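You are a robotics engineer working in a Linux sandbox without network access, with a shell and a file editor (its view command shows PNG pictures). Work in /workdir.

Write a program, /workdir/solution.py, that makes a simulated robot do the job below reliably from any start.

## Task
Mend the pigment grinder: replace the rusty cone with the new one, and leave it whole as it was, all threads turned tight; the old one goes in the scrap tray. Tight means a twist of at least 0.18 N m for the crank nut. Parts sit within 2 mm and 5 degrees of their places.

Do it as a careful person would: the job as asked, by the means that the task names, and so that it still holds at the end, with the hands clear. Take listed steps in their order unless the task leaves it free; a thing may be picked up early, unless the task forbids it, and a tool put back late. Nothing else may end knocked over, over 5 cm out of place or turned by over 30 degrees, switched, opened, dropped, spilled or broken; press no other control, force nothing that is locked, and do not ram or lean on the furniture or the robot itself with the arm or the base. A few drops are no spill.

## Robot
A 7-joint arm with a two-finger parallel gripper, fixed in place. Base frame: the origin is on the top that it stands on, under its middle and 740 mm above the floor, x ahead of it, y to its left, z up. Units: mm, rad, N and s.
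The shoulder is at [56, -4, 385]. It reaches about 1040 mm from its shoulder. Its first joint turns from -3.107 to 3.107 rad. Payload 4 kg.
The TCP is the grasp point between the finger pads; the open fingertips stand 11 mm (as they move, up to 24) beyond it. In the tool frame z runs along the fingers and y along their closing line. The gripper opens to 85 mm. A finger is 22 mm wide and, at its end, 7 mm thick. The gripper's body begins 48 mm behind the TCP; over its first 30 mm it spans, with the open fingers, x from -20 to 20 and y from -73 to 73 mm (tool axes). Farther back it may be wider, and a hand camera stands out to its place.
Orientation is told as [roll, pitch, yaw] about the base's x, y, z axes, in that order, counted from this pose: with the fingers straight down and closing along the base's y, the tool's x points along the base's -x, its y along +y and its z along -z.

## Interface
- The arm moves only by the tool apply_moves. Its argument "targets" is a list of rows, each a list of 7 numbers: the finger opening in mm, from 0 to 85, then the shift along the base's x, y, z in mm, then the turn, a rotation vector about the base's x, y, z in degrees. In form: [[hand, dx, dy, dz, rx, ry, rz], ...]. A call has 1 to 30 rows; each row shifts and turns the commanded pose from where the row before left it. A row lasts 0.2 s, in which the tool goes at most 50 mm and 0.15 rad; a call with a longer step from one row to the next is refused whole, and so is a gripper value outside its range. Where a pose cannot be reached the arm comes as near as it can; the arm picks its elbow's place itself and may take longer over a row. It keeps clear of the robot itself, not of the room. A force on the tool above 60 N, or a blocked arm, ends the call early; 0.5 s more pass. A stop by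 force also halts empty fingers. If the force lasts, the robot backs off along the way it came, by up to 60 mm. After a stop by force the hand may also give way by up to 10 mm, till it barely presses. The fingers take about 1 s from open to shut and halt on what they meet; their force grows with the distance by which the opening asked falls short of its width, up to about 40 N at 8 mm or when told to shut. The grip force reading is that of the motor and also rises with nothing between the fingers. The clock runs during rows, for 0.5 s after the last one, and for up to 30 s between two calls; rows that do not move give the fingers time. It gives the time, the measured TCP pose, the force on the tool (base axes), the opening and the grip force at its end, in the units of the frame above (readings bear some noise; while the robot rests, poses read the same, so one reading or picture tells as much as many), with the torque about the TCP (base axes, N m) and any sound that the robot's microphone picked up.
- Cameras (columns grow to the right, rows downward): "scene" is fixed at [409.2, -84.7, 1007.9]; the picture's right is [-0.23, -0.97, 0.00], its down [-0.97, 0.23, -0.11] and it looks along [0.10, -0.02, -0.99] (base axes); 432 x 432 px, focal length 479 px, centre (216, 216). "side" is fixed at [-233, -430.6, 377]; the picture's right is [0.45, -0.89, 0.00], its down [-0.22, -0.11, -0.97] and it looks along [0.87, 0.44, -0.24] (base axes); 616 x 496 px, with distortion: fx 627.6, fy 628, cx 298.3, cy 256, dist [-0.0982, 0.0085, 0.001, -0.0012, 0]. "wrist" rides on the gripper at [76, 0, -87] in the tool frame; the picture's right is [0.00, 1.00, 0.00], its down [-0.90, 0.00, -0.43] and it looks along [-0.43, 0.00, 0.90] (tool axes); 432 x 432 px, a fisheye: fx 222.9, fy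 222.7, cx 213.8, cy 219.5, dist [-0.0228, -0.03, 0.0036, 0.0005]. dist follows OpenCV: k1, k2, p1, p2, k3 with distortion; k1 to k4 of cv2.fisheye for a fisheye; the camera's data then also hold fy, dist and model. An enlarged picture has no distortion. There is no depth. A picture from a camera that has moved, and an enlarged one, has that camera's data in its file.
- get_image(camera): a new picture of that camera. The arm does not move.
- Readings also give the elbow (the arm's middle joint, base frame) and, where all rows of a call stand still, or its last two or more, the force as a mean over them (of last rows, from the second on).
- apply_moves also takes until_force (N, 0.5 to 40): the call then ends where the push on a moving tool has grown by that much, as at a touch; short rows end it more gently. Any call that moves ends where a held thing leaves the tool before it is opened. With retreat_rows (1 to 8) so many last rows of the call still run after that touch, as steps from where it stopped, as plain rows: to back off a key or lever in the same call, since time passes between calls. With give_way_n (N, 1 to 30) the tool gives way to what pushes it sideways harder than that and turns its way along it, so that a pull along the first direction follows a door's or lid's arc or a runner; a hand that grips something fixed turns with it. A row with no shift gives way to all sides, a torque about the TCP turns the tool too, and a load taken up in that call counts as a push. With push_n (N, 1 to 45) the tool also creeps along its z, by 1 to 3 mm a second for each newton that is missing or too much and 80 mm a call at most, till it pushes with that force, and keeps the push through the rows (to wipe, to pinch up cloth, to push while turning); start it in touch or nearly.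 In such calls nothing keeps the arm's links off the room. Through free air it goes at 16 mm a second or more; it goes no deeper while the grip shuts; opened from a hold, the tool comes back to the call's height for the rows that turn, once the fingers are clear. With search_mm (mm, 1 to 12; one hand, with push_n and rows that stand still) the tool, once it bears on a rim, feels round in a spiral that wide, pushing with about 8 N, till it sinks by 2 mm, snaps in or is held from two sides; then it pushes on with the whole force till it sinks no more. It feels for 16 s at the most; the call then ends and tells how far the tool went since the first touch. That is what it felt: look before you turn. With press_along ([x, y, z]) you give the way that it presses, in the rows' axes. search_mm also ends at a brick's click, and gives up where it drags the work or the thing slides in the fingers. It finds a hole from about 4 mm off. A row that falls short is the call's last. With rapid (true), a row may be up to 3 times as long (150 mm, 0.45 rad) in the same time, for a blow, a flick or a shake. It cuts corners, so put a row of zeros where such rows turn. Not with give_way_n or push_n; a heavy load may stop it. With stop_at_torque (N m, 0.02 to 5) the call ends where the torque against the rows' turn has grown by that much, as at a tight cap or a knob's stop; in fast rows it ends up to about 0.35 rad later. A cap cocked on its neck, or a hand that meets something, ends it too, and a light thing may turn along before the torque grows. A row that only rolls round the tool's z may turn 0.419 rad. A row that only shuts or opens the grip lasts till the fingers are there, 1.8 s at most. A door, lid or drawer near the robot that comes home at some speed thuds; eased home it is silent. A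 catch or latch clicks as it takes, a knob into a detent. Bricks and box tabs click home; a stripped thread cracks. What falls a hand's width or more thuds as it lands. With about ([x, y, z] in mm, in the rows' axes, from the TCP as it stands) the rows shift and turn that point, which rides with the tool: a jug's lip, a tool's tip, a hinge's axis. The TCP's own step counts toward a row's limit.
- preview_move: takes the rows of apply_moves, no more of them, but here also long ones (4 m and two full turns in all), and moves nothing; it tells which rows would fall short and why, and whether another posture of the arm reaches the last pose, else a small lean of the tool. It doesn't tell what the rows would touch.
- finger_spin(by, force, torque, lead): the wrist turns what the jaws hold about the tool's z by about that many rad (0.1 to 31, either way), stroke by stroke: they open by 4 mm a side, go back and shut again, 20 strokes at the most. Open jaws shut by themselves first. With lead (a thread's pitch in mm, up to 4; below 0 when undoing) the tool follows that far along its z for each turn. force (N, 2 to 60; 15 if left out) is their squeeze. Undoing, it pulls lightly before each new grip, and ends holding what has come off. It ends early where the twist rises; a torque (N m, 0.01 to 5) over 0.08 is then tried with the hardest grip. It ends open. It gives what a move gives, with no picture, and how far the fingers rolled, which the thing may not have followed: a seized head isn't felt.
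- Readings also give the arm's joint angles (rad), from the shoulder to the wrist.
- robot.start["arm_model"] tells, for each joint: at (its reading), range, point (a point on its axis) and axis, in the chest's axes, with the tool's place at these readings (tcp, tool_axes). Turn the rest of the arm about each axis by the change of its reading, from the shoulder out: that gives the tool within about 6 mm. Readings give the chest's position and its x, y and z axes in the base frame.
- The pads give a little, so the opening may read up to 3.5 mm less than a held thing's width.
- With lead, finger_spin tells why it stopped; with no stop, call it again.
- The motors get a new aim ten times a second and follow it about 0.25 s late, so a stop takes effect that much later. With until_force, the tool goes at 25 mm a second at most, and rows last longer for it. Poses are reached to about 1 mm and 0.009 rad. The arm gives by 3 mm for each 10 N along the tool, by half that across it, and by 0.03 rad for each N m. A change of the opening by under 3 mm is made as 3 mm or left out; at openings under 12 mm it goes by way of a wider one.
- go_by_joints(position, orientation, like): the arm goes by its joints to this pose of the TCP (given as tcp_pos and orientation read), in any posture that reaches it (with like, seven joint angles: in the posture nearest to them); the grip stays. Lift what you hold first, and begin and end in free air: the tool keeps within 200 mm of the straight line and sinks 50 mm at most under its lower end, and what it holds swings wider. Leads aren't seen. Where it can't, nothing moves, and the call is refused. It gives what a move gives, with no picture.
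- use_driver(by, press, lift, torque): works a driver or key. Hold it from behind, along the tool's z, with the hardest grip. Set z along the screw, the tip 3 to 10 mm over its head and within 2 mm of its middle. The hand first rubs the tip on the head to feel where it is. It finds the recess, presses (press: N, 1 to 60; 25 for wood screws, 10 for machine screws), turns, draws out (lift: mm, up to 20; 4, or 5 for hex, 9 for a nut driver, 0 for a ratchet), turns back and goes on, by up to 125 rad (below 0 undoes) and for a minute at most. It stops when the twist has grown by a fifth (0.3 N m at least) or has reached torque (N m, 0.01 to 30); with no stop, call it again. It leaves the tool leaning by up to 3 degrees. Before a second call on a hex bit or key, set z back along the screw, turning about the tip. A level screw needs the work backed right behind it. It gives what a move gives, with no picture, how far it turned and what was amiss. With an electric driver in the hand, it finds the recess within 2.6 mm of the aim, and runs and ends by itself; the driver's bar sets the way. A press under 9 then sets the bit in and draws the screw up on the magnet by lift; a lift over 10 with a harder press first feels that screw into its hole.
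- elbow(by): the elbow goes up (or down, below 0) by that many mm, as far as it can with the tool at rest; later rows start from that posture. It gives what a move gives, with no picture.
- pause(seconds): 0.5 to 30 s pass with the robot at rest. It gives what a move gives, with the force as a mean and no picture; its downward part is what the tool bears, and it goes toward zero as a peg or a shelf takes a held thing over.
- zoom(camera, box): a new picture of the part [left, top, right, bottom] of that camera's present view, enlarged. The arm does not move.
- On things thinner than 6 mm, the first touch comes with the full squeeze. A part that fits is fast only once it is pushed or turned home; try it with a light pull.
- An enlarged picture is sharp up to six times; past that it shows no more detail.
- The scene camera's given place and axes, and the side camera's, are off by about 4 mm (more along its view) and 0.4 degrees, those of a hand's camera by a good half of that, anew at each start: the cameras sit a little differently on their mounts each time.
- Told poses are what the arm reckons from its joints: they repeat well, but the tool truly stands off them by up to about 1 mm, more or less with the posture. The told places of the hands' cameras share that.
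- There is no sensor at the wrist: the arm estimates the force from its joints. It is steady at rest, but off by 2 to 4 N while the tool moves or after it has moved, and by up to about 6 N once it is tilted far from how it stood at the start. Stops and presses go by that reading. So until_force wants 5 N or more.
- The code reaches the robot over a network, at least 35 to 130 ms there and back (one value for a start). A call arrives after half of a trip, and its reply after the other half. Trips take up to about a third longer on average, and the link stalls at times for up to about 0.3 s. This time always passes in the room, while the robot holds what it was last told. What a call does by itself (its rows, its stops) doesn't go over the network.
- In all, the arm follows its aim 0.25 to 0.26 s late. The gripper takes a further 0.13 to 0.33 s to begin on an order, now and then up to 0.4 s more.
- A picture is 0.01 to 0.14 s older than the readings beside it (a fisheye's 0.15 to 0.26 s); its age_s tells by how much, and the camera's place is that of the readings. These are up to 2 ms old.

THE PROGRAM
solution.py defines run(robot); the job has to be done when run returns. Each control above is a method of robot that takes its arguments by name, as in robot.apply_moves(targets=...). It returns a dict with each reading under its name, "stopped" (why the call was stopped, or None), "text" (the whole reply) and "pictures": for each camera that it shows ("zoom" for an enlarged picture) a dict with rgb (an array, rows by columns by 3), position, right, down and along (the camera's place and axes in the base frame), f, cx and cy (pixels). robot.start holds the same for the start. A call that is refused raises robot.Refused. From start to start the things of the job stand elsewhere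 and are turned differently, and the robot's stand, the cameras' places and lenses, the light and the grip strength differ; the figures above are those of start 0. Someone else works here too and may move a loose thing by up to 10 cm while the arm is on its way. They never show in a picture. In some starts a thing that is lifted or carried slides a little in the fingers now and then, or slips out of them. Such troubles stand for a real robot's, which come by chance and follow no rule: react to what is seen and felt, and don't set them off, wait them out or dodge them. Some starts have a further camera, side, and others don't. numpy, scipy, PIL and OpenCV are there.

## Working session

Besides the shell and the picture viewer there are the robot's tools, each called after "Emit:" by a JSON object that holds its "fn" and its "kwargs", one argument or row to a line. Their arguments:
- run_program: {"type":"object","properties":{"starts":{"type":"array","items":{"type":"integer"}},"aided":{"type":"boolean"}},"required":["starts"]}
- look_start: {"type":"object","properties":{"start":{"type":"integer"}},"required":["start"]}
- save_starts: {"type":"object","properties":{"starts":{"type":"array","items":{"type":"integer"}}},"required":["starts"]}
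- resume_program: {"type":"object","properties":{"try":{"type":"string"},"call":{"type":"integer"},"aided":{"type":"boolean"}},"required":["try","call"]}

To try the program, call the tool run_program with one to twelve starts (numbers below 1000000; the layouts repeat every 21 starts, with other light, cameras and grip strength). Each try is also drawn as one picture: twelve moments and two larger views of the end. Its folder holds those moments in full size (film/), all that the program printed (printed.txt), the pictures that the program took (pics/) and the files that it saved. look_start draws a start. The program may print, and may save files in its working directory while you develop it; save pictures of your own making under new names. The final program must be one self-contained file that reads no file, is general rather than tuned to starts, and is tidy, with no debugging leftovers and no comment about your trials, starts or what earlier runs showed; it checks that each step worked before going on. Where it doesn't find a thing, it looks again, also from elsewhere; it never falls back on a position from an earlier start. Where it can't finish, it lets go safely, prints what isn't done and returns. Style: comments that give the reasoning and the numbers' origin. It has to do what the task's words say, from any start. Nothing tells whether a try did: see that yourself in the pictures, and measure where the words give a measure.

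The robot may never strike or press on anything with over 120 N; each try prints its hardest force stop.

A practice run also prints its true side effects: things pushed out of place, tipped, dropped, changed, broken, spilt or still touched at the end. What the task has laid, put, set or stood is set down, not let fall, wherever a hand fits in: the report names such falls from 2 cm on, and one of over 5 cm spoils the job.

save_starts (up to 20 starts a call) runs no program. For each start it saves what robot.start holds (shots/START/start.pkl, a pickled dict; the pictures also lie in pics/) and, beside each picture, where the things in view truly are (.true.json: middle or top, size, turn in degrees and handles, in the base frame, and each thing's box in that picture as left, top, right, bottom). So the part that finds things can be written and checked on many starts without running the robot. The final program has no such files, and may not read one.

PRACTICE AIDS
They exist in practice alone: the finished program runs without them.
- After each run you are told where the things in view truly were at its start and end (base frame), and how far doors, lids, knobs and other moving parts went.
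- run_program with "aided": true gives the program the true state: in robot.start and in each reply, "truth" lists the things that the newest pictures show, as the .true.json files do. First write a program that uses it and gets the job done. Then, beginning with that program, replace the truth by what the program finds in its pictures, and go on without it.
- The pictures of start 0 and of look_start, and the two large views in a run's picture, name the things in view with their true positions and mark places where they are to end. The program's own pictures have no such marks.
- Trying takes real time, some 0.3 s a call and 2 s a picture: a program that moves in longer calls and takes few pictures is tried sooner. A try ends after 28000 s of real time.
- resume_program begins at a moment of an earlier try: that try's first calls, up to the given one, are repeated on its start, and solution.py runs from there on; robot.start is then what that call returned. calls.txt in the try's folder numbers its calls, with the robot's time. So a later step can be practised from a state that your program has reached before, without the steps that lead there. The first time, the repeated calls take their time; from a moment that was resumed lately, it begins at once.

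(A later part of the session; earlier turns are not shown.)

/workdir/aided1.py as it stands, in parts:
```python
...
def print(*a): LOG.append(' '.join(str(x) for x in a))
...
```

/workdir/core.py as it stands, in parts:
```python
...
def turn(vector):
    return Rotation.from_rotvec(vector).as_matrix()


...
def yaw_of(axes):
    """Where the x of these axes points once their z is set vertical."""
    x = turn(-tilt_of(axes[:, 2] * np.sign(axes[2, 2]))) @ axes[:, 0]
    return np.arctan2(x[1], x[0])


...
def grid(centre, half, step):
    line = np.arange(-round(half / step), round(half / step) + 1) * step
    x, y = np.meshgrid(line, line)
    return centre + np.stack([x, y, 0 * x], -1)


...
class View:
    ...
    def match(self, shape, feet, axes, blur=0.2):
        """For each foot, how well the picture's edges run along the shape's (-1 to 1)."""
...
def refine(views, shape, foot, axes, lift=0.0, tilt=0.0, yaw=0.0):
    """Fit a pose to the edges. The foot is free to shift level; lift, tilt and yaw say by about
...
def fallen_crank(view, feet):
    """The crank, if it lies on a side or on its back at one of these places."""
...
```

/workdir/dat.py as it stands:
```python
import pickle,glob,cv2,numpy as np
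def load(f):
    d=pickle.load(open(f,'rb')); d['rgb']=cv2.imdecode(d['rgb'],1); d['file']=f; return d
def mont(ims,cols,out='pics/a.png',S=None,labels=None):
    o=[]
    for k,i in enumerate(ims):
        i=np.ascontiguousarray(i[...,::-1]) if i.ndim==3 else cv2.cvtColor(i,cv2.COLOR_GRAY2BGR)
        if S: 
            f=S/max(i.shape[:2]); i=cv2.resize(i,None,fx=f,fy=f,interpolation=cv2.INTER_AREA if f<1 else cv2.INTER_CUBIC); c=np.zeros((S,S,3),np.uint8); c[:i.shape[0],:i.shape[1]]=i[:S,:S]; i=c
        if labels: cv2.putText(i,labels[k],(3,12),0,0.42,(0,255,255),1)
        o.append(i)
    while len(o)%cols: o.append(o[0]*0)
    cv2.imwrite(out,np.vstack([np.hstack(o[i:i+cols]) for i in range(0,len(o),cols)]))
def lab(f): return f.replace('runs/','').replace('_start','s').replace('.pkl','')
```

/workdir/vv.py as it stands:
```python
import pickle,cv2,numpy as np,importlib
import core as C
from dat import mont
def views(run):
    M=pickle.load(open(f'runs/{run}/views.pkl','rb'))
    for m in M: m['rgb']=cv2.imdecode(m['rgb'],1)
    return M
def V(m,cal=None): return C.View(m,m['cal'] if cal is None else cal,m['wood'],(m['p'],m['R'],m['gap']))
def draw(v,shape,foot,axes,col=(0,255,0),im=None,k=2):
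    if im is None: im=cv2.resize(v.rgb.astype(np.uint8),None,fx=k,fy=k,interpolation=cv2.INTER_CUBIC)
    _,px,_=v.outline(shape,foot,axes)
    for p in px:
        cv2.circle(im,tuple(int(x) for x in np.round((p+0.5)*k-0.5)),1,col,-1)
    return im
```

View /workdir/pics/a.png

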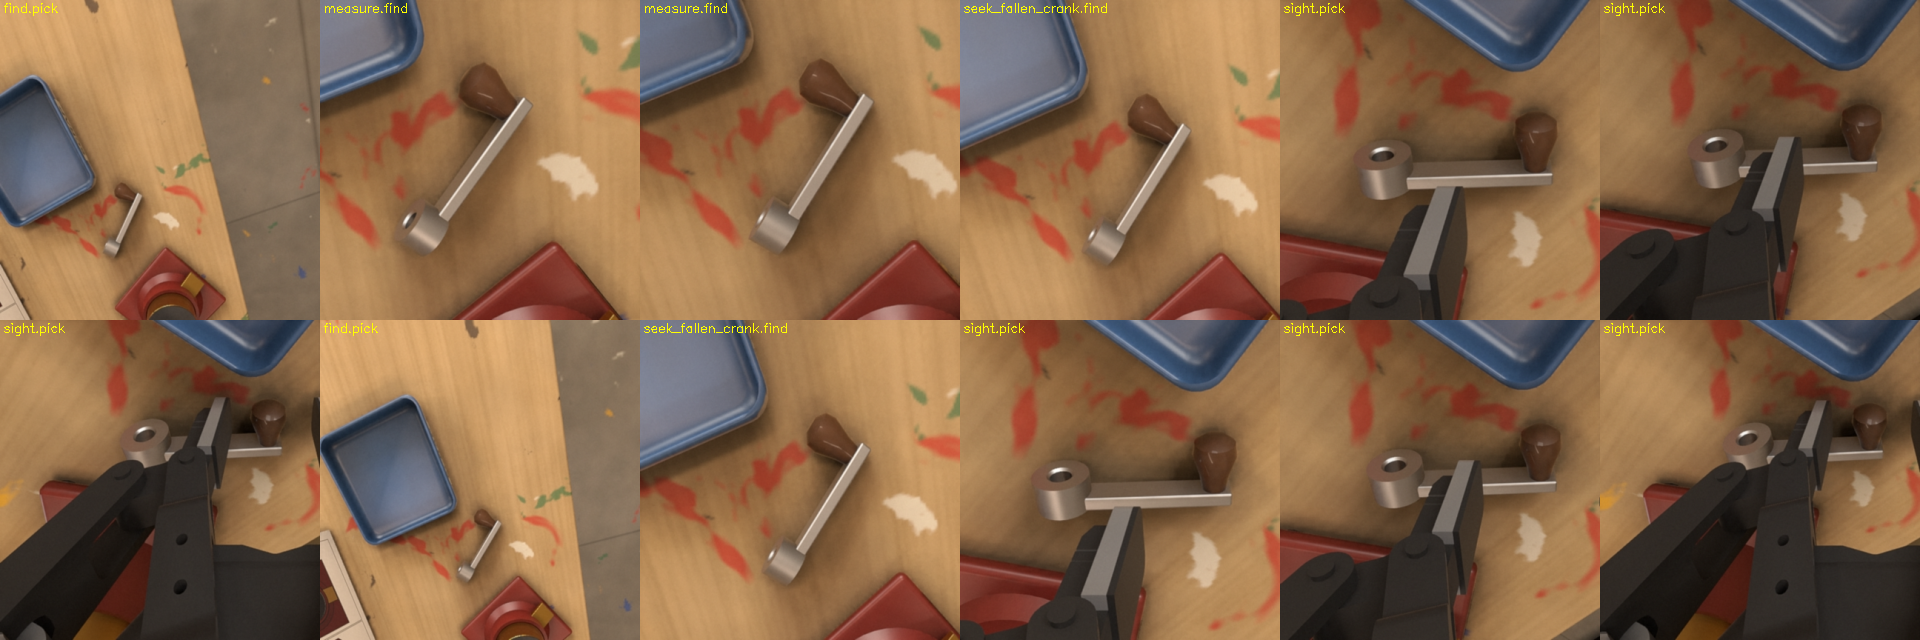

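```bash
cd /workdir; cat > q10.py <<'E'
from vv import *
M=views('029_start43'); vs=[V(m) for m in M[:7]]
p=C.fallen_crank(vs[3],C.grid(np.array([604,-136.,0]),10,1.).reshape(-1,3)); print(p.foot,p.roll)
f,a=p.foot,p.axes
for _ in range(4): f,a=C.refine(vs[1:6],p.shape,f,a,4,0.1,0.05)
print(f,np.degrees(C.Rotation.from_matrix(C.turn(-C.UP*C.yaw_of(a))@a).as_rotvec()),[v.match(p.shape,f,a,0.3).round(2) for v in vs])
ims=[draw(v,p.shape,f,a,k=1) for v in vs[1:]]
mont(ims,3,'pics/a.png',S=600)
E
python q10.py
```

```text
[ 604.95313048 -135.79293612    0.        ] [ 0.00632794 -0.79745222 -0.06348157]
[ 6.03971847e+02 -1.36101107e+02  3.45508486e-01] [-8.21873862e-02 -1.85754667e+00 -2.18224857e-14] [array([0.56]), array([0.62]), array([0.75]), array([0.71]), array([0.62]), array([0.5]), array([0.41])]
```

View /workdir/pics/a.png

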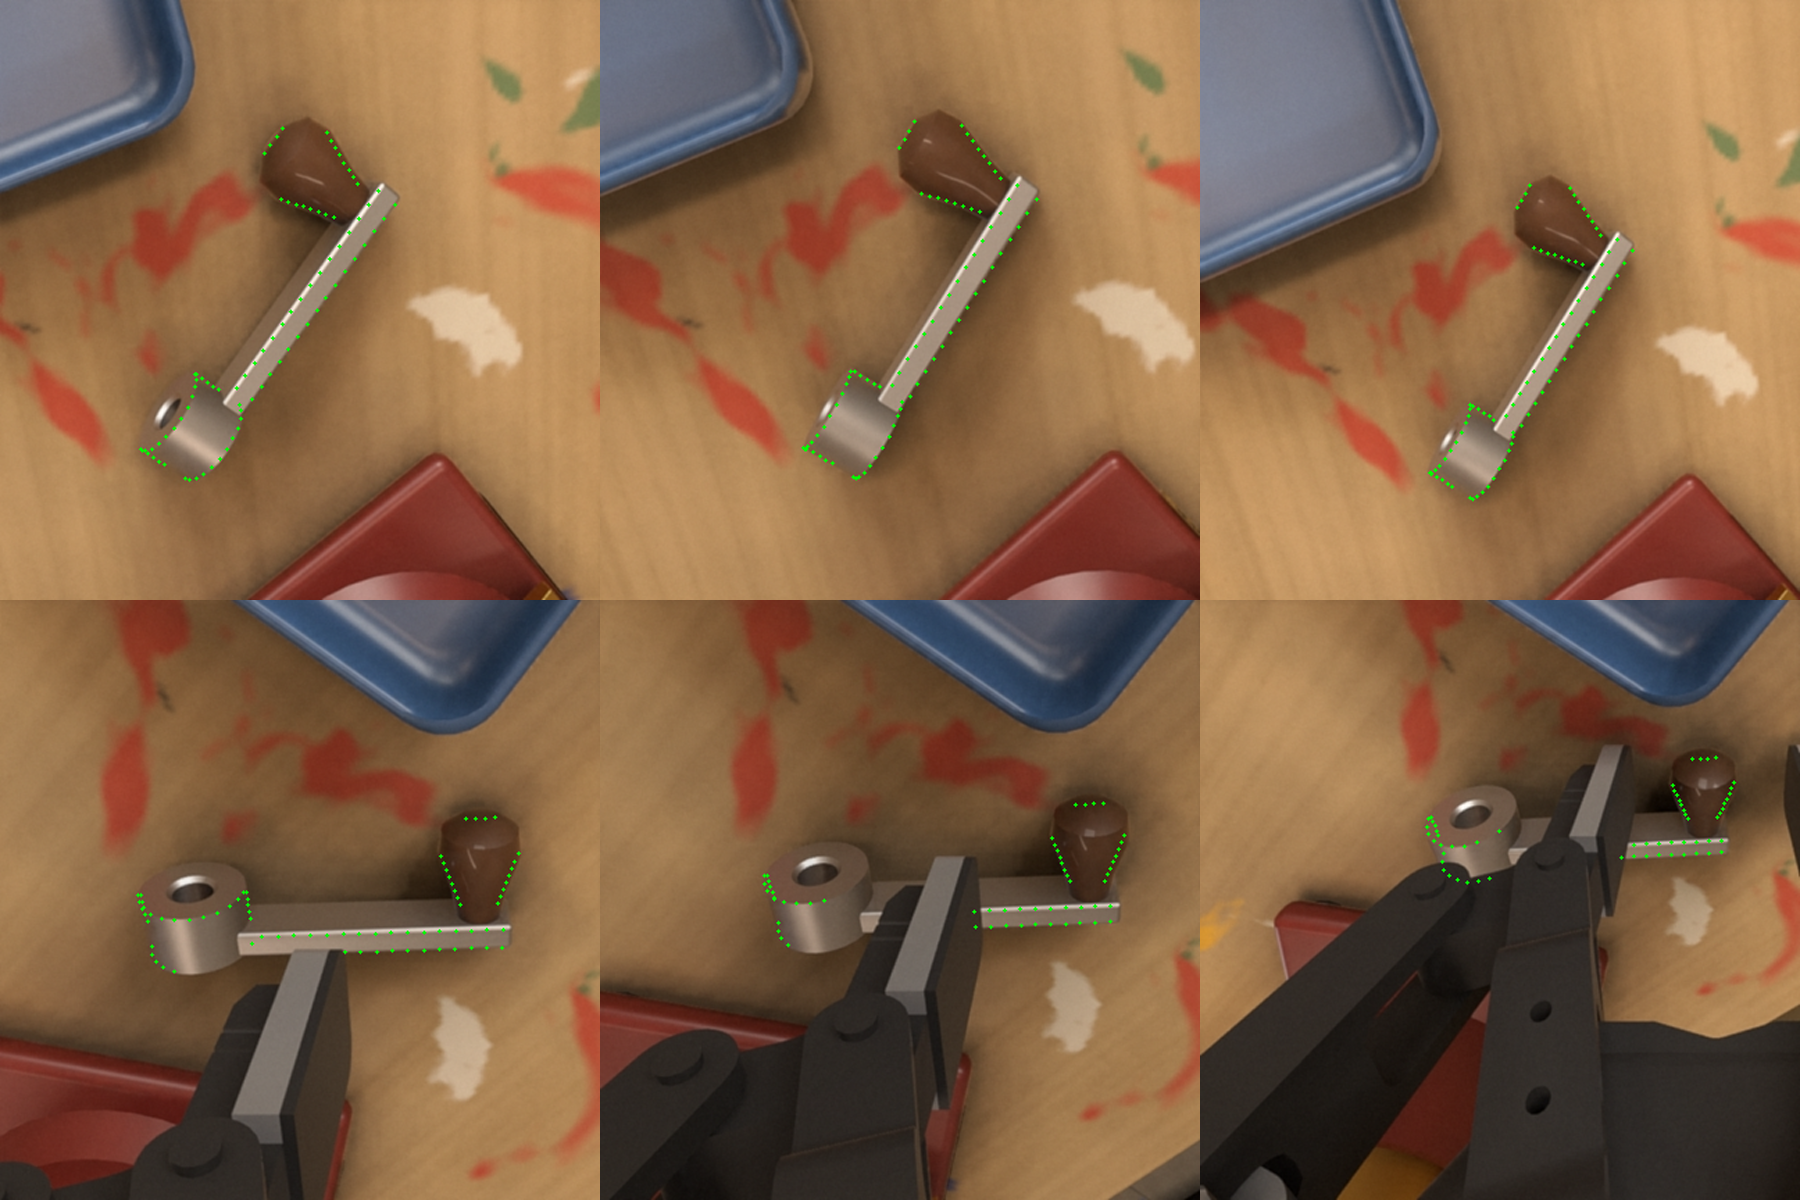

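```bash
cd /workdir && ls -la && wc -l core.py core_v5.py && diff core_v5.py core.py | head -500
```

```text
total 60428
drwxr-xr-x   6 agent agent     4096 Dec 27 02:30 .
drwxr-xr-x  22 root  root      4096 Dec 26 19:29 ..
-rw-r--r--   1 agent agent    12491 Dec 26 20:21 aided1.py
-rw-r--r--   1 agent agent     1084 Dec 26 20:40 cal.pkl
-rw-r--r--   1 agent agent    70658 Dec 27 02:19 core.py
-rw-r--r--   1 agent agent    55346 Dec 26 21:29 core_v1.py
-rw-r--r--   1 agent agent    58120 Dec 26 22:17 core_v2.py
-rw-r--r--   1 agent agent    60614 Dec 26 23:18 core_v3.py
-rw-r--r--   1 agent agent    63764 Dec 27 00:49 core_v4.py
-rw-r--r--   1 agent agent    64378 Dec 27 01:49 core_v5.py
-rw-r--r--   1 agent agent      841 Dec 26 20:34 dat.py
-rw-r--r--   1 agent agent    64700 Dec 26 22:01 dev_last.py
-rw-r--r--   1 agent agent     1363 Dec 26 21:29 e1.py
-rw-r--r--   1 agent agent     1560 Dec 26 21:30 e2.py
-rw-r--r--   1 agent agent      894 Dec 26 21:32 e3.py
-rw-r--r--   1 agent agent     1133 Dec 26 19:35 ex1.py
-rw-r--r--   1 agent agent     1237 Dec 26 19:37 ex2.py
-rw-r--r--   1 agent agent      679 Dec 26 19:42 ex3.py
-rw-r--r--   1 agent agent     2497 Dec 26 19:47 ex4.py
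-rw-r--r--   1 agent agent     2385 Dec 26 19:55 ex5.py
-rw-r--r--   1 agent agent     1049 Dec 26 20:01 ex6.py
-rw-r--r--   1 agent agent     1243 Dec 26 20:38 g1.py
-rw-r--r--   1 agent agent     2067 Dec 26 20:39 g2.py
-rw-r--r--   1 agent agent     2978 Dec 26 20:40 g3.py
-rw-r--r--   1 agent agent     1517 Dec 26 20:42 g4.py
-rw-r--r--   1 agent agent     2150 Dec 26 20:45 g5.py
-rw-r--r--   1 agent agent     1895 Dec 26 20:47 g6.py
-rw-r--r--   1 agent agent      944 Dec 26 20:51 g7.py
-rw-r--r--   1 agent agent   117632 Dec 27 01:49 knob.npy
-rwxr-xr-x   1 agent agent      306 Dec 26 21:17 lg.sh
-rw-r--r--   1 agent agent     4113 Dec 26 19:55 lib0.py
-rwxr-xr-x   1 agent agent      172 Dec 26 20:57 mk.sh
-rw-r--r--   1 agent agent     1020 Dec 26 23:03 mkstate.py
-rw-r--r--   1 agent agent      226 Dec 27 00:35 mkx.py
-rw-r--r--   1 agent agent      565 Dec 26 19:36 mont.py
-rw-r--r--   1 agent agent     1081 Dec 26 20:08 ortho.py
drwxr-xr-x   2 agent agent     4096 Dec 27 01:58 pics
-rwxr-xr-x   1 agent agent       96 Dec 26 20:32 pr.sh
-rw-r--r--   1 agent agent      476 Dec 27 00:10 q1.py
-rw-r--r--   1 agent agent      456 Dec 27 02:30 q10.py
-rw-r--r--   1 agent agent      805 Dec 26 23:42 q2.py
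-rw-r--r--   1 agent agent     1690 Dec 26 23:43 q3.py
-rw-r--r--   1 agent agent     1491 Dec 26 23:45 q4.py
-rw-r--r--   1 agent agent      604 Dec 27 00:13 q5.py
-rw-r--r--   1 agent agent      677 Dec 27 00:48 q6.py
-rw-r--r--   1 agent agent      554 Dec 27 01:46 q7.py
-rw-r--r--   1 agent agent      744 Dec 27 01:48 q8.py
-rw-r--r--   1 agent agent     1034 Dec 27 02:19 q9.py
drwxr-xr-x 110 agent agent     4096 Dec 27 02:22 runs
-rw-r--r--   1 agent agent      568 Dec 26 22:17 sc.py
drwxr-xr-x  22 agent agent     4096 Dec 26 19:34 shots
-rw-r--r--   1 agent agent      675 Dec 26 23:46 smoke.py
-rw-r--r--   1 agent agent   134598 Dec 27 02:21 solution.py
drwxr-xr-x   3 agent agent     4096 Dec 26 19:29 start0
-rw-r--r--   1 agent agent      759 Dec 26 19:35 summ.py
-rw-r--r--   1 agent agent      424 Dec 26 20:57 t1.py
-rw-r--r--   1 agent agent     8567 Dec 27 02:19 tail.py
-rw-r--r--   1 agent agent     1084 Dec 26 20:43 tcal.pkl
-rw-r--r--   1 agent agent     4597 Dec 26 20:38 vis.py
-rw-r--r--   1 agent agent      620 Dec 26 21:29 vv.py
-rw-r--r--   1 agent agent 60911587 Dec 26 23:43 wide.pkl
-rw-r--r--   1 agent agent      390 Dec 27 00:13 x_brk.py
-rw-r--r--   1 agent agent      573 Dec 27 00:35 x_brk2.py
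-rw-r--r--   1 agent agent     1468 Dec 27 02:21 x_drop.py
-rw-r--r--   1 agent agent      430 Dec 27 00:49 x_fol.py
-rw-r--r--   1 agent agent     1094 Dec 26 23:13 x_hop.py
-rw-r--r--   1 agent agent     1864 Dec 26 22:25 x_tumble.py
  1452 core.py
  1333 core_v5.py
  2785 total
111a112
> BROWN = (0.03, -0.25, -1.30), (0.30, 0.12, 0.20)
135c136,137
<         return self.foot + self.axes @ [0 if self.lever is None else KNOB / 2, 0, self.top / 2]
---
>         level = (self.shape[:, :3].min(0) + self.shape[:, :3].max(0)) / 2 * FLAT
>         return self.foot + self.axes @ (level + UP * self.top / 2)
142a145
> KNOB_TOP = shifted(rim(28, 4.5), (KNOB, 0, 0))[:, :3]
169a173,213
> class FallenCrank(Part):
>     """The crank in another pose of rest, as a part with axes of its own.
> 
>     The edges are in the crank's axes, in which up points up and front along the hand's heading.
>     It is gripped at grip, which lies so high over the bench. Turned by roll, and let go with its
>     foot lifted by lift, it falls on into the next pose.
>     """
> 
>     def __init__(self, ends, arm, up, front, grip, height, width, colour, roll, lift):
>         up = np.divide(up, length(up))
>         left = np.cross(up, front) / length(np.cross(up, front))
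>         axes = np.column_stack([np.cross(left, up), left, up])
> 
>         def laid(edges):
>             rows = shifted(np.vstack(edges), np.negative(grip)).reshape(-1, 4, 3) @ axes
>             return shifted(rows.reshape(-1, 12), UP * height)
> 
>         super().__init__('crank', [laid(ends)], colour, (height, 3), 30, 11, height - 1, width, 0,
>                          laid(arm))
>         self.roll, self.lift = roll * axes[0], lift  # about the crank's arm
> 
> 
> def fallen_cranks():
>     """On a side, its weight is 30 degrees from tipping it upright; on its back, 10 from a side."""
>     poses = []
>     for side in (-1, 1):
>         hub = np.vstack([rim(0, 11, count=24), rim(14, 11, count=24)])
>         ends = [hub[hub[:, 1] * side > 0], straight((KNOB - 3, 0, 30), (KNOB + 3, 0, 30), 4)]
>         for x in (-1, 1):
>             ends += [straight((11 * x, 0, 6), (11 * x, 0, 13), 5),
>                      straight((KNOB + 4.2 * x, 0, 8), (KNOB + 8.2 * x, 0, 21), 8)]
>         arm = [straight((14, 5.5 * side, z), (66, 5.5 * side, z)) for z in (0, 5)]
>         poses.append(FallenCrank(ends, arm, (-0.08, side, 0.1), UP, (KNOB, 0, 22), 8.6, 17, BROWN,
>                                  -0.8 * side, 17))
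>     hub = rim(0, 11, count=32)
>     ends = [hub[hub[:, 0] < 9], rim(0, 5.3, count=16), straight((67, -4, 0), (67, 4, 0), 6)]
>     arm = [straight((12, y, 0), (66, y, 0), 24) for y in (-5.5, 5.5)]
>     return poses + [FallenCrank(ends, arm, (0.24, 0, -1), (1, 0, 0), (32, 0, 2.5), 21, 11, STEEL,
>                                 0.45, 2)]
> 
> 
279,280c323,324
<             scores.append(((field[index[..., 1], index[..., 0]] * wanted).real * shown).mean(1))
<         return np.concatenate(scores)
---
>             scores.append(((field[index[..., 1], index[..., 0]] * wanted).real * shown).sum(1))
>         return np.concatenate(scores) / max(len(points), 1)
375a420,421
>                     if within(view.colours(foot + KNOB_TOP @ held.T), BROWN).mean() < 0.3:
>                         continue  # on its back the crank looks much the same, but for the knob
382a429,445
> def fallen_crank(view, feet):
>     """The crank, if it lies on a side or on its back at one of these places."""
>     stances = turn(np.arange(0, 2 * np.pi, 0.08)[:, None] * UP)
>     best, least = None, GOOD_MATCH
>     for part in fallen_cranks():
>         near = feet[within(view.colours(feet[:, None] + part.face[::6]), part.colour).any(1)]
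>         if len(near):
>             scores = np.array([view.match(part.shape, near, axes, 1.4) for axes in stances])
>             stance, foot = np.unravel_index(scores.argmax(), scores.shape)
>             foot = best_place(view, part.shape, near[foot], stances[stance], 3)
>             part.foot, part.axes = refine([view], part.shape, foot, stances[stance], yaw=0.05)
>             score = view.match(part.shape, part.foot, part.axes, 0.3)[0]
>             if score > least:
>                 best, least, part.lost = part, score, False
>     return best
> 
> 
601c664
< TRIES = 5
---
> TRIES = 6
847a911,912
>                 if part is self.crank:
>                     self.seek_fallen_crank(view, place)
849a915,926
>     def seek_fallen_crank(self, view, place):
>         """Round parts mostly land on their feet, but the crank's weight is all on one side."""
>         feet = grid(place, 135, 2.5).reshape(-1, 3)
>         fallen = fallen_crank(view, feet[self.bench.inset(feet) > -10])
>         if fallen:
>             view = self.look_down(fallen.middle(), 70, TRAVEL_HEIGHT)
>             fallen = fallen_crank(view, grid(fallen.foot, 10, 1.0).reshape(-1, 3))
>         if fallen:
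>             self.crank.foot = fallen.foot
>             self.roll_over(fallen)
>             raise Mishap('the crank had fallen over')
> 
950,951c1027,1028
<     def free_spot(self, part):
<         """The foot and heading at which to lay a part: roomy first, then near the grinder."""
---
>     def places_for(self, part):
>         """Feet on bare bench that the arm can bring this part to."""
958a1036,1042
>         if not len(feet):
>             raise Failure(f'there is no room on the bench for the {part.name}')
>         return feet
> 
>     def free_spot(self, part):
>         """The foot and heading at which to lay a part: roomy first, then near the grinder."""
>         arm, bench, feet = self.arm, self.bench, self.places_for(part)
965c1049
<         if not len(feet) or gaps.max() < 3:
---
>         if gaps.max() < 3:
969a1054,1074
>     def rolling_spot(self, part):
>         """The foot and heading at which the hand has most room to lean over with a fallen crank."""
>         arm, bench, feet = self.arm, self.bench, self.places_for(part)
>         headings, room = np.arange(0, 2 * np.pi, 0.2), []
>         for heading in headings:
>             held = tool_axes(heading) @ arm.grasp[1]
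>             axes = turn(held @ part.roll) @ tool_axes(heading)
>             # The crank and the camera come near the bench; the rest of the hand stays higher.
>             low = [*part.shape[::8, :3] @ held.T, axes @ (arm.camera[0] - UP * PAD_END)]
>             low = feet + np.array(low)[:, None]
>             high = feet - np.array([0, 100, 200, WRIST + PAD_END])[:, None, None] * axes[:, 2]
>             gaps = [*bench.clearance(low) - 20, *self.gap_to_things(low, part) - 20,
>                     *bench.inset(high) - 7, *length((high[:3] - self.spindle) * FLAT) - 96,
>                     arm.radius(high[3]) - WRIST_REACH[0], WRIST_REACH[1] - arm.radius(high[3]),
>                     100 * (1.9 - abs(wrap(heading - arm.azimuth(feet))))]  # the last joint's range
>             room.append(np.min(gaps, 0))
>         if np.max(room) < 0:
>             raise Failure('there is no room on the bench to stand the crank up')
>         heading, foot = np.unravel_index(np.argmax(room), np.shape(room))
>         return feet[foot], headings[heading]
> 
1021c1126
<         arm.fingers(part.width - 12)  # 8 mm short of the width gives the full squeeze
---
>         arm.fingers(max(part.width - 12, 0))  # 8 mm short of the width gives the full squeeze
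1096a1202,1215
> 
>     def roll_over(self, part):
>         """Take the fallen crank to free bench, turn it past its balance and let it settle."""
>         arm = self.arm
>         self.pick(part)
>         foot, heading = self.rolling_spot(part)
>         self.crank.foot = foot
>         level = self.upright_axes(heading)
>         arm.carry(foot + UP * CARRY_HEIGHT, level)
>         arm.carry(foot + 45 * UP)
>         arm.carry(foot + 45 * UP, turn(level @ arm.grasp[1] @ part.roll) @ level)
>         arm.carry(foot + UP * part.lift, step=4, until_force=TOUCH)
>         self.release()
>         arm.move(arm.aim + 50 * UP, level)
```

```bash
cd /workdir && cat x_drop.py && cat mkx.py && cat tail.py && cat mk.sh && cat smoke.py && cat q10.py
```

```text
def _run(robot):
    j=_load(robot,STATE); a=j.arm; c=j.crank; out=[]
    rng=np.random.default_rng(int(abs(j.spindle[0]*977+j.spindle[1]*31))+SEED)
    if SLIPPED: j.lose(c); c.foot=a.position*FLAT; a.held=None
    def tt(): t=_T['grinder crank']; return 't%d/d%d'%(t['tilt'],length((np.array(t['centre'])-j.spindle)*FLAT))
    ro=Job.roll_over
    def ro2(self,*p): out.append("roll(%s)"%tt()); ro(self,*p)
    Job.roll_over=ro2
    try:
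        for rep in range(N):
            j.attempt(lambda: j.pick(c)); out.append('picked;')
            foot,heading=j.free_spot(c)
            feet=j.bench.cells[::4,::4].reshape(-1,3); feet=feet[(j.bench.inset(feet)>75)&(j.bench.clearance(feet)>30)&(j.gap_to_things(feet,c)>25)&(a.radius(feet)<690)&(a.radius(feet)>280)]
            foot=feet[rng.integers(len(feet))]; d=way(a.azimuth(foot)+rng.choice([0,np.pi])+rng.uniform(-.5,.5)); ax=j.upright_axes(a.azimuth(foot)+rng.uniform(-2,2))
            a.carry(foot+UP*CARRY_HEIGHT,ax); a.move(a.aim,turn(a.aim_axes[:,0]*rng.uniform(-1,1)*TILT)@a.aim_axes)
            a.held=None; a.fingers(c.opening); c.lost=True; c.foot=foot; a.move(a.aim,ax)
            j.look_down(foot,200); out.append('drop '+tt()); _log('DROP',_T['grinder crank'])
            if _T['grinder crank']['centre'][2]<0: break
        j.attempt(lambda: j.pick(c)); out.append('picked;')
    except Failure as e: out.append('FAIL %s %s'%(e,tt()))
    print(' '.join(out))
SEED=0; N=5; TILT=0.7; SLIPPED=True
import sys
run,k,x=sys.argv[1:4]
import glob
f=glob.glob(f'runs/{run}/state_{k}_call*.txt')[0]
open('solution.py','w').write(open('core.py').read()+open('tail.py').read()+"STATE='%s'\n"%open(f).read()+open(x).read())
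print(f)


# ======================================================================= DEV HARNESS
import pickle as _pk, sys as _sys, traceback as _tb, time as _time
_LOG=[]; _META=[]; _T={}; _S={'depth':0,'job':None,'clock':0,'last':{}}
_N={'rusty cone':'rusty cone','new cone':'new cone','hopper':'grinder hopper','cover':'hopper cover','crank':'grinder crank','nut':'crank nut'}
def _f(x):
    if isinstance(x,np.ndarray):
        if x.shape==(3,3): return 'R(%.1f,%.1f,y%.1f)'%(*np.degrees(tilt_of(x[:,2]*np.sign(x[2,2]))[:2]),np.degrees(yaw_of(x)))
        return '['+' '.join('%.1f'%v for v in x.ravel()[:9])+']'
    if isinstance(x,(list,tuple)): return '('+' '.join(_f(v) for v in x[:9])+')'
    if isinstance(x,Part): return x.name
    if isinstance(x,(float,np.floating)): return '%.2f'%x
    if isinstance(x,View): return 'v%d'%getattr(x,'n',-1)
    return str(x)[:160]
def _log(*a): _LOG.append('%5.0f '%_S['clock']+' '*_S['depth']+' '.join(_f(x) for x in a))
def _true(p):
    t=_T.get(_N[p.name])
    if not t: return None
    c=np.array(t['centre']); c[2]=t['foot_top_z'][0] if t['tilt']<8 else c[2]-p.top/2
    if p.name=='crank': c-=29.3*way(np.radians(t['yaw']))
    return c
def _err(p):
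    c=_true(p)
    if c is None or p.foot is None: return ''
    t=_T[_N[p.name]]; return 'err'+_f(p.foot-c)+' ttilt %s tyaw %s'%(t['tilt'],t['yaw'])
class _Robot:
    def __init__(s,r): s._r=r; s.start=r.start; s.Refused=r.Refused; s._n=0; s._note(r.start)
    def _note(s,rep):
        _S['clock']=rep.get('clock',_S['clock']) or _S['clock']
        for t in rep.get('truth',[]):
            o=_T.get(t['name']); _T[t['name']]=t; j=_S['job']; held=j and j.arm.held and _N[j.arm.held.name]
            if o and 'centre' in t and t['name']!=held and not (j and j.arm.gap<29 and t['name']=='crank nut') and t['name'] in list(_N.values())+['pigment grinder','spares board','letter r block','scrap tray','grinder leaflet'] and length(np.subtract(o['centre'],t['centre']))>2.5 and not (t['name']=='crank nut' and length(np.subtract(o['centre'],t['centre']))<4):
                _log('!! MOVED',t['name'],o['centre'],o.get('yaw'),'->',t['centre'],t.get('yaw'),t.get('tilt'))
        extra=[l for l in rep['text'].split('\n') if l.strip() and not l.startswith(('clock','tcp_pos','orientation','force','mean force','wrist_t','finger_gap','grip_f','joint','elbow','chest')) and 'changed by as much' not in l]
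        return extra
    def __getattr__(s,name):
        def call(**k):
            rep=getattr(s._r,name)(**k); s._n+=1; extra=s._note(rep)
            if name=='zoom': _S['pic']=rep['pictures']['zoom']
            elif name=='pause': _log('.pause',rep['wrist_torque'][2],rep['force'])
            else:
                o={a:b for a,b in k.items() if a!='targets'}
                if o or [e for e in extra if 'stops so far' not in e] or VERBOSE: _log('.c%d'%s._n,len(k.get('targets',[])),' '.join(f'{a[:7]}={b}' for a,b in o.items()),rep['tcp_pos'],'F',rep['force'],'tz',rep['wrist_torque'][2],'gap',rep['finger_gap'],' | '.join(e[:110] for e in extra if 'stops so far' not in e).replace('; the commanded pose is now the measured one',''))
            return rep
        return call
VERBOSE=False
def _wrap(cls,name,after=None,before=False):
    fn=getattr(cls,name)
    def w(self,*a,**k):
        if before: _log('>',name,*a); _S['depth']+=1
        try: r=fn(self,*a,**k)
        except (Mishap,Failure) as e:
            if not getattr(e,'told',0): e.told=1; _log('!! '+type(e).__name__,e)
            raise
        finally:
            if before: _S['depth']-=1
        if after: _log(name,*after(self,a,r))
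        return r
    setattr(cls,name,w)
_look=Arm.look
def _look2(self,point,radius):
    v=_look(self,point,radius); v.n=len(_META); j=_S['job']; fr=_sys._getframe(1); tag=[]
    while fr and len(tag)<2:
        if fr.f_code.co_name not in ('w','look_down','<listcomp>'): tag.append(fr.f_code.co_name)
        fr=fr.f_back
    pic=_S['pic']
    _META.append(dict(pic,rgb=cv2.imencode('.png',pic['rgb'])[1],tag='.'.join(tag),p=self.position,R=self.axes,gap=self.gap,truth=dict(_T),held=self.held and self.held.name,cal=self.correction,wood=v.wood,point=point,
        parts={p.name:(p.foot,p.axes) for p in j.parts},spindle=j.spindle,stack=[p.name for p in j.stack],clock=_S['clock']))
    _S['view']=v; return v
Arm.look=_look2
def _sc(p): return _S['view'],_S['view'].match(p.shape,p.foot,p.axes,0.3)[0]
def _gerr(j): return 'err'+_f((j.spindle-_T['pigment grinder']['centre'])*FLAT) if 'pigment grinder' in _T else ''
for _n in ('survey','park','scrap','fit','screw_on','unscrew','start_thread','find','find_tray','find_grinder','clear_away','find_on_spindle','follow_grinder','line_up_hopper','seek_fallen_crank','roll_over'): _wrap(Job,_n,before=True)
_wrap(Job,'sight',lambda j,a,r:(a[0],r,*_sc(a[0]),a[0].foot,a[0].axes,_err(a[0])))
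_wrap(Job,'measure',lambda j,a,r:(a[0],r,*_sc(a[0]),a[0].foot,a[0].axes,_err(a[0])))
_wrap(Job,'sight_held',lambda j,a,r:(j.arm.held,*_sc(j.arm.held),'grasp',j.arm.grasp[0],j.arm.held.axes,_err(j.arm.held)))
_wrap(Job,'sight_grinder',lambda j,a,r:(r,a[0],a[0].match(j.stack_shape(),j.spindle,UPRIGHT,0.4)[0],a[0].match(SPINDLE_TIP,j.spindle,UPRIGHT)[0],j.spindle,_gerr(j)))
_wrap(Job,'sight_base',lambda j,a,r:(r,_T.get('pigment grinder',{}).get('yaw')))
_wrap(Job,'calibrate',lambda j,a,r:(_S.setdefault('first',[_T.get(n,{}).get('yaw') for n in ('crank nut','grinder crank','pigment grinder')]),j.arm.correction[:3],np.degrees(j.arm.correction[3:])*10,j.spindle,_gerr(j)))
_wrap(Job,'free_spot',lambda j,a,r:(a[0],r))
_wrap(Job,'rolling_spot',lambda j,a,r:(r,np.degrees(wrap(r[1]-j.arm.azimuth(r[0]))),'x.k',(j.arm.grasp[1][0,0]),a[0].roll))
_wrap(Job,'lower',lambda j,a,r:(r,))
_wrap(Job,'nut_is_loose',lambda j,a,r:(r,j.arm.position,_T.get('crank nut',{}).get('foot_top_z')))
_wrap(Arm,'hold',lambda s,a,r:(a[0],s.grasp[0],'gap',s.gap))
_wrap(Arm,'tighten',lambda s,a,r:(r,[(_T.get(n,{}).get('foot_top_z',[0])[0],_T.get(n,{}).get('yaw')) for n in ('crank nut','grinder crank','pigment grinder')],_S.get('first')))
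_init=Job.__init__
def _init2(self,robot): _init(self,robot); _S['job']=self
Job.__init__=_init2
_run=run
def run(robot):
    t=_time.process_time()
    try: _run(_Robot(robot))
    except Exception: _LOG.append(_tb.format_exc()); print(_LOG[-1][-200:])
    finally:
        j=_S['job']; _log('END cpu',_time.process_time()-t,'tray',j.tray,'crank angle',np.degrees(j.crank.home),{n:(_T[n]['centre'],_T[n]['yaw'],_T[n]['tilt']) for n in ('pigment grinder','grinder crank') if n in _T})
        open('log.txt','w').write('\n'.join(_LOG)+'\n'); _pk.dump(_META,open('views.pkl','wb'))
        print('mishaps:',[l.split('!!')[1][:60] for l in _LOG if '!!' in l][:6])
# ---- state for resuming
import zlib as _z, base64 as _b64
def _dump(j):
    d={k:v for k,v in j.__dict__.items() if k in('spindle','base_axes','tray','bad_spots','kept_free')}
    d['stack']=[p.name for p in j.stack]; d['parts']={p.name:{k:getattr(p,k) for k in('foot','axes','level','home','lost')} for p in j.parts}
    d['arm']={k:v for k,v in j.arm.__dict__.items() if k not in('robot','held','lens')}; d['held']=j.arm.held and j.arm.held.name
    d['lens']={k:(v if k!='rgb' else np.zeros((v.shape[0],1),np.uint8)) for k,v in j.arm.lens.items()}
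    d['bench']=j.bench and (j.bench.cells[170,170],j.bench.to_edge.round().astype(np.int16),np.minimum(j.bench.to_thing,120).round().astype(np.int16))
    return d
def _load(robot,text):
    d=_pk.loads(_z.decompress(_b64.b64decode(text))); j=Job.__new__(Job); j.robot=robot; j.arm=a=Arm.__new__(Arm); a.robot=robot
    a.__dict__.update(d['arm']); a.lens=d['lens']; a.read(robot.start)
    if length(a.aim-a.position)>5: a.aim,a.aim_axes=a.position,a.axes
    j.parts=make_parts(); j.rusty,j.new,j.hopper,j.cover,j.crank,j.nut=j.parts; by={p.name:p for p in j.parts}
    for n,s in d['parts'].items(): by[n].__dict__.update(s)
    a.held=by.get(d['held']); j.stack=[by[n] for n in d['stack']]
    for k in('spindle','base_axes','tray','bad_spots','kept_free'): setattr(j,k,d.get(k,[]))
    j.bench=None
    if d['bench']:
        j.bench=b=Bench.__new__(Bench); b.cells=grid(d['bench'][0],510,Bench.STEP); b.to_edge,b.to_thing=(x.astype(float) for x in d['bench'][1:])
    _S['job']=j; return j
_att=Job.attempt
def _att2(self,step):
    _S['k']=_S.get('k',-1)+1
    try: open('state_%d_call%d.txt'%(_S['k'],self.robot._n),'wb').write(_b64.b64encode(_z.compress(_pk.dumps(_dump(self)))))
    except Exception as e: _log('no state',e)
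    return _att(self,step)
Job.attempt=_att2
#!/bin/bash
# dev build: core + harness (+ extra lines from $1)
cat core.py tail.py > solution.py; [ -n "$1" ] && echo -e "$1" >> solution.py; python -c "import solution" 
# offline shape check of the planning code
from vv import *
M=views('012_start10'); 
class A(C.Arm):
    def __init__(s): s.pivot=np.array([60.,0,0]); s.held=None
j=C.Job.__new__(C.Job); j.arm=A(); j.parts=C.make_parts(); j.rusty,j.new,j.hopper,j.cover,j.crank,j.nut=j.parts
m=M[22]; j.spindle=m['spindle']; j.tray=np.array([470,553.,0]); j.bad_spots=[]; j.kept_free=[]
j.bench=C.Bench([V(M[k]) for k in (8,9,10)],j.spindle); j.stack=[j.rusty,j.hopper,j.cover,j.crank]
for p in j.parts: p.foot,p.axes=m['parts'][p.name]; p.lost=False
if __name__=='__main__':
    for p in j.parts: a,o=j.approach(p); print(p.name,round(np.degrees(C.yaw_of(a))),o,np.round(j.free_spot(p)[0]))
from vv import *
M=views('029_start43'); vs=[V(m) for m in M[:7]]
p=C.fallen_crank(vs[3],C.grid(np.array([604,-136.,0]),10,1.).reshape(-1,3)); print(p.foot,p.roll)
f,a=p.foot,p.axes
for _ in range(4): f,a=C.refine(vs[1:6],p.shape,f,a,4,0.1,0.05)
print(f,np.degrees(C.Rotation.from_matrix(C.turn(-C.UP*C.yaw_of(a))@a).as_rotvec()),[v.match(p.shape,f,a,0.3).round(2) for v in vs])
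ims=[draw(v,p.shape,f,a,k=1) for v in vs[1:]]
mont(ims,3,'pics/a.png',S=600)
```

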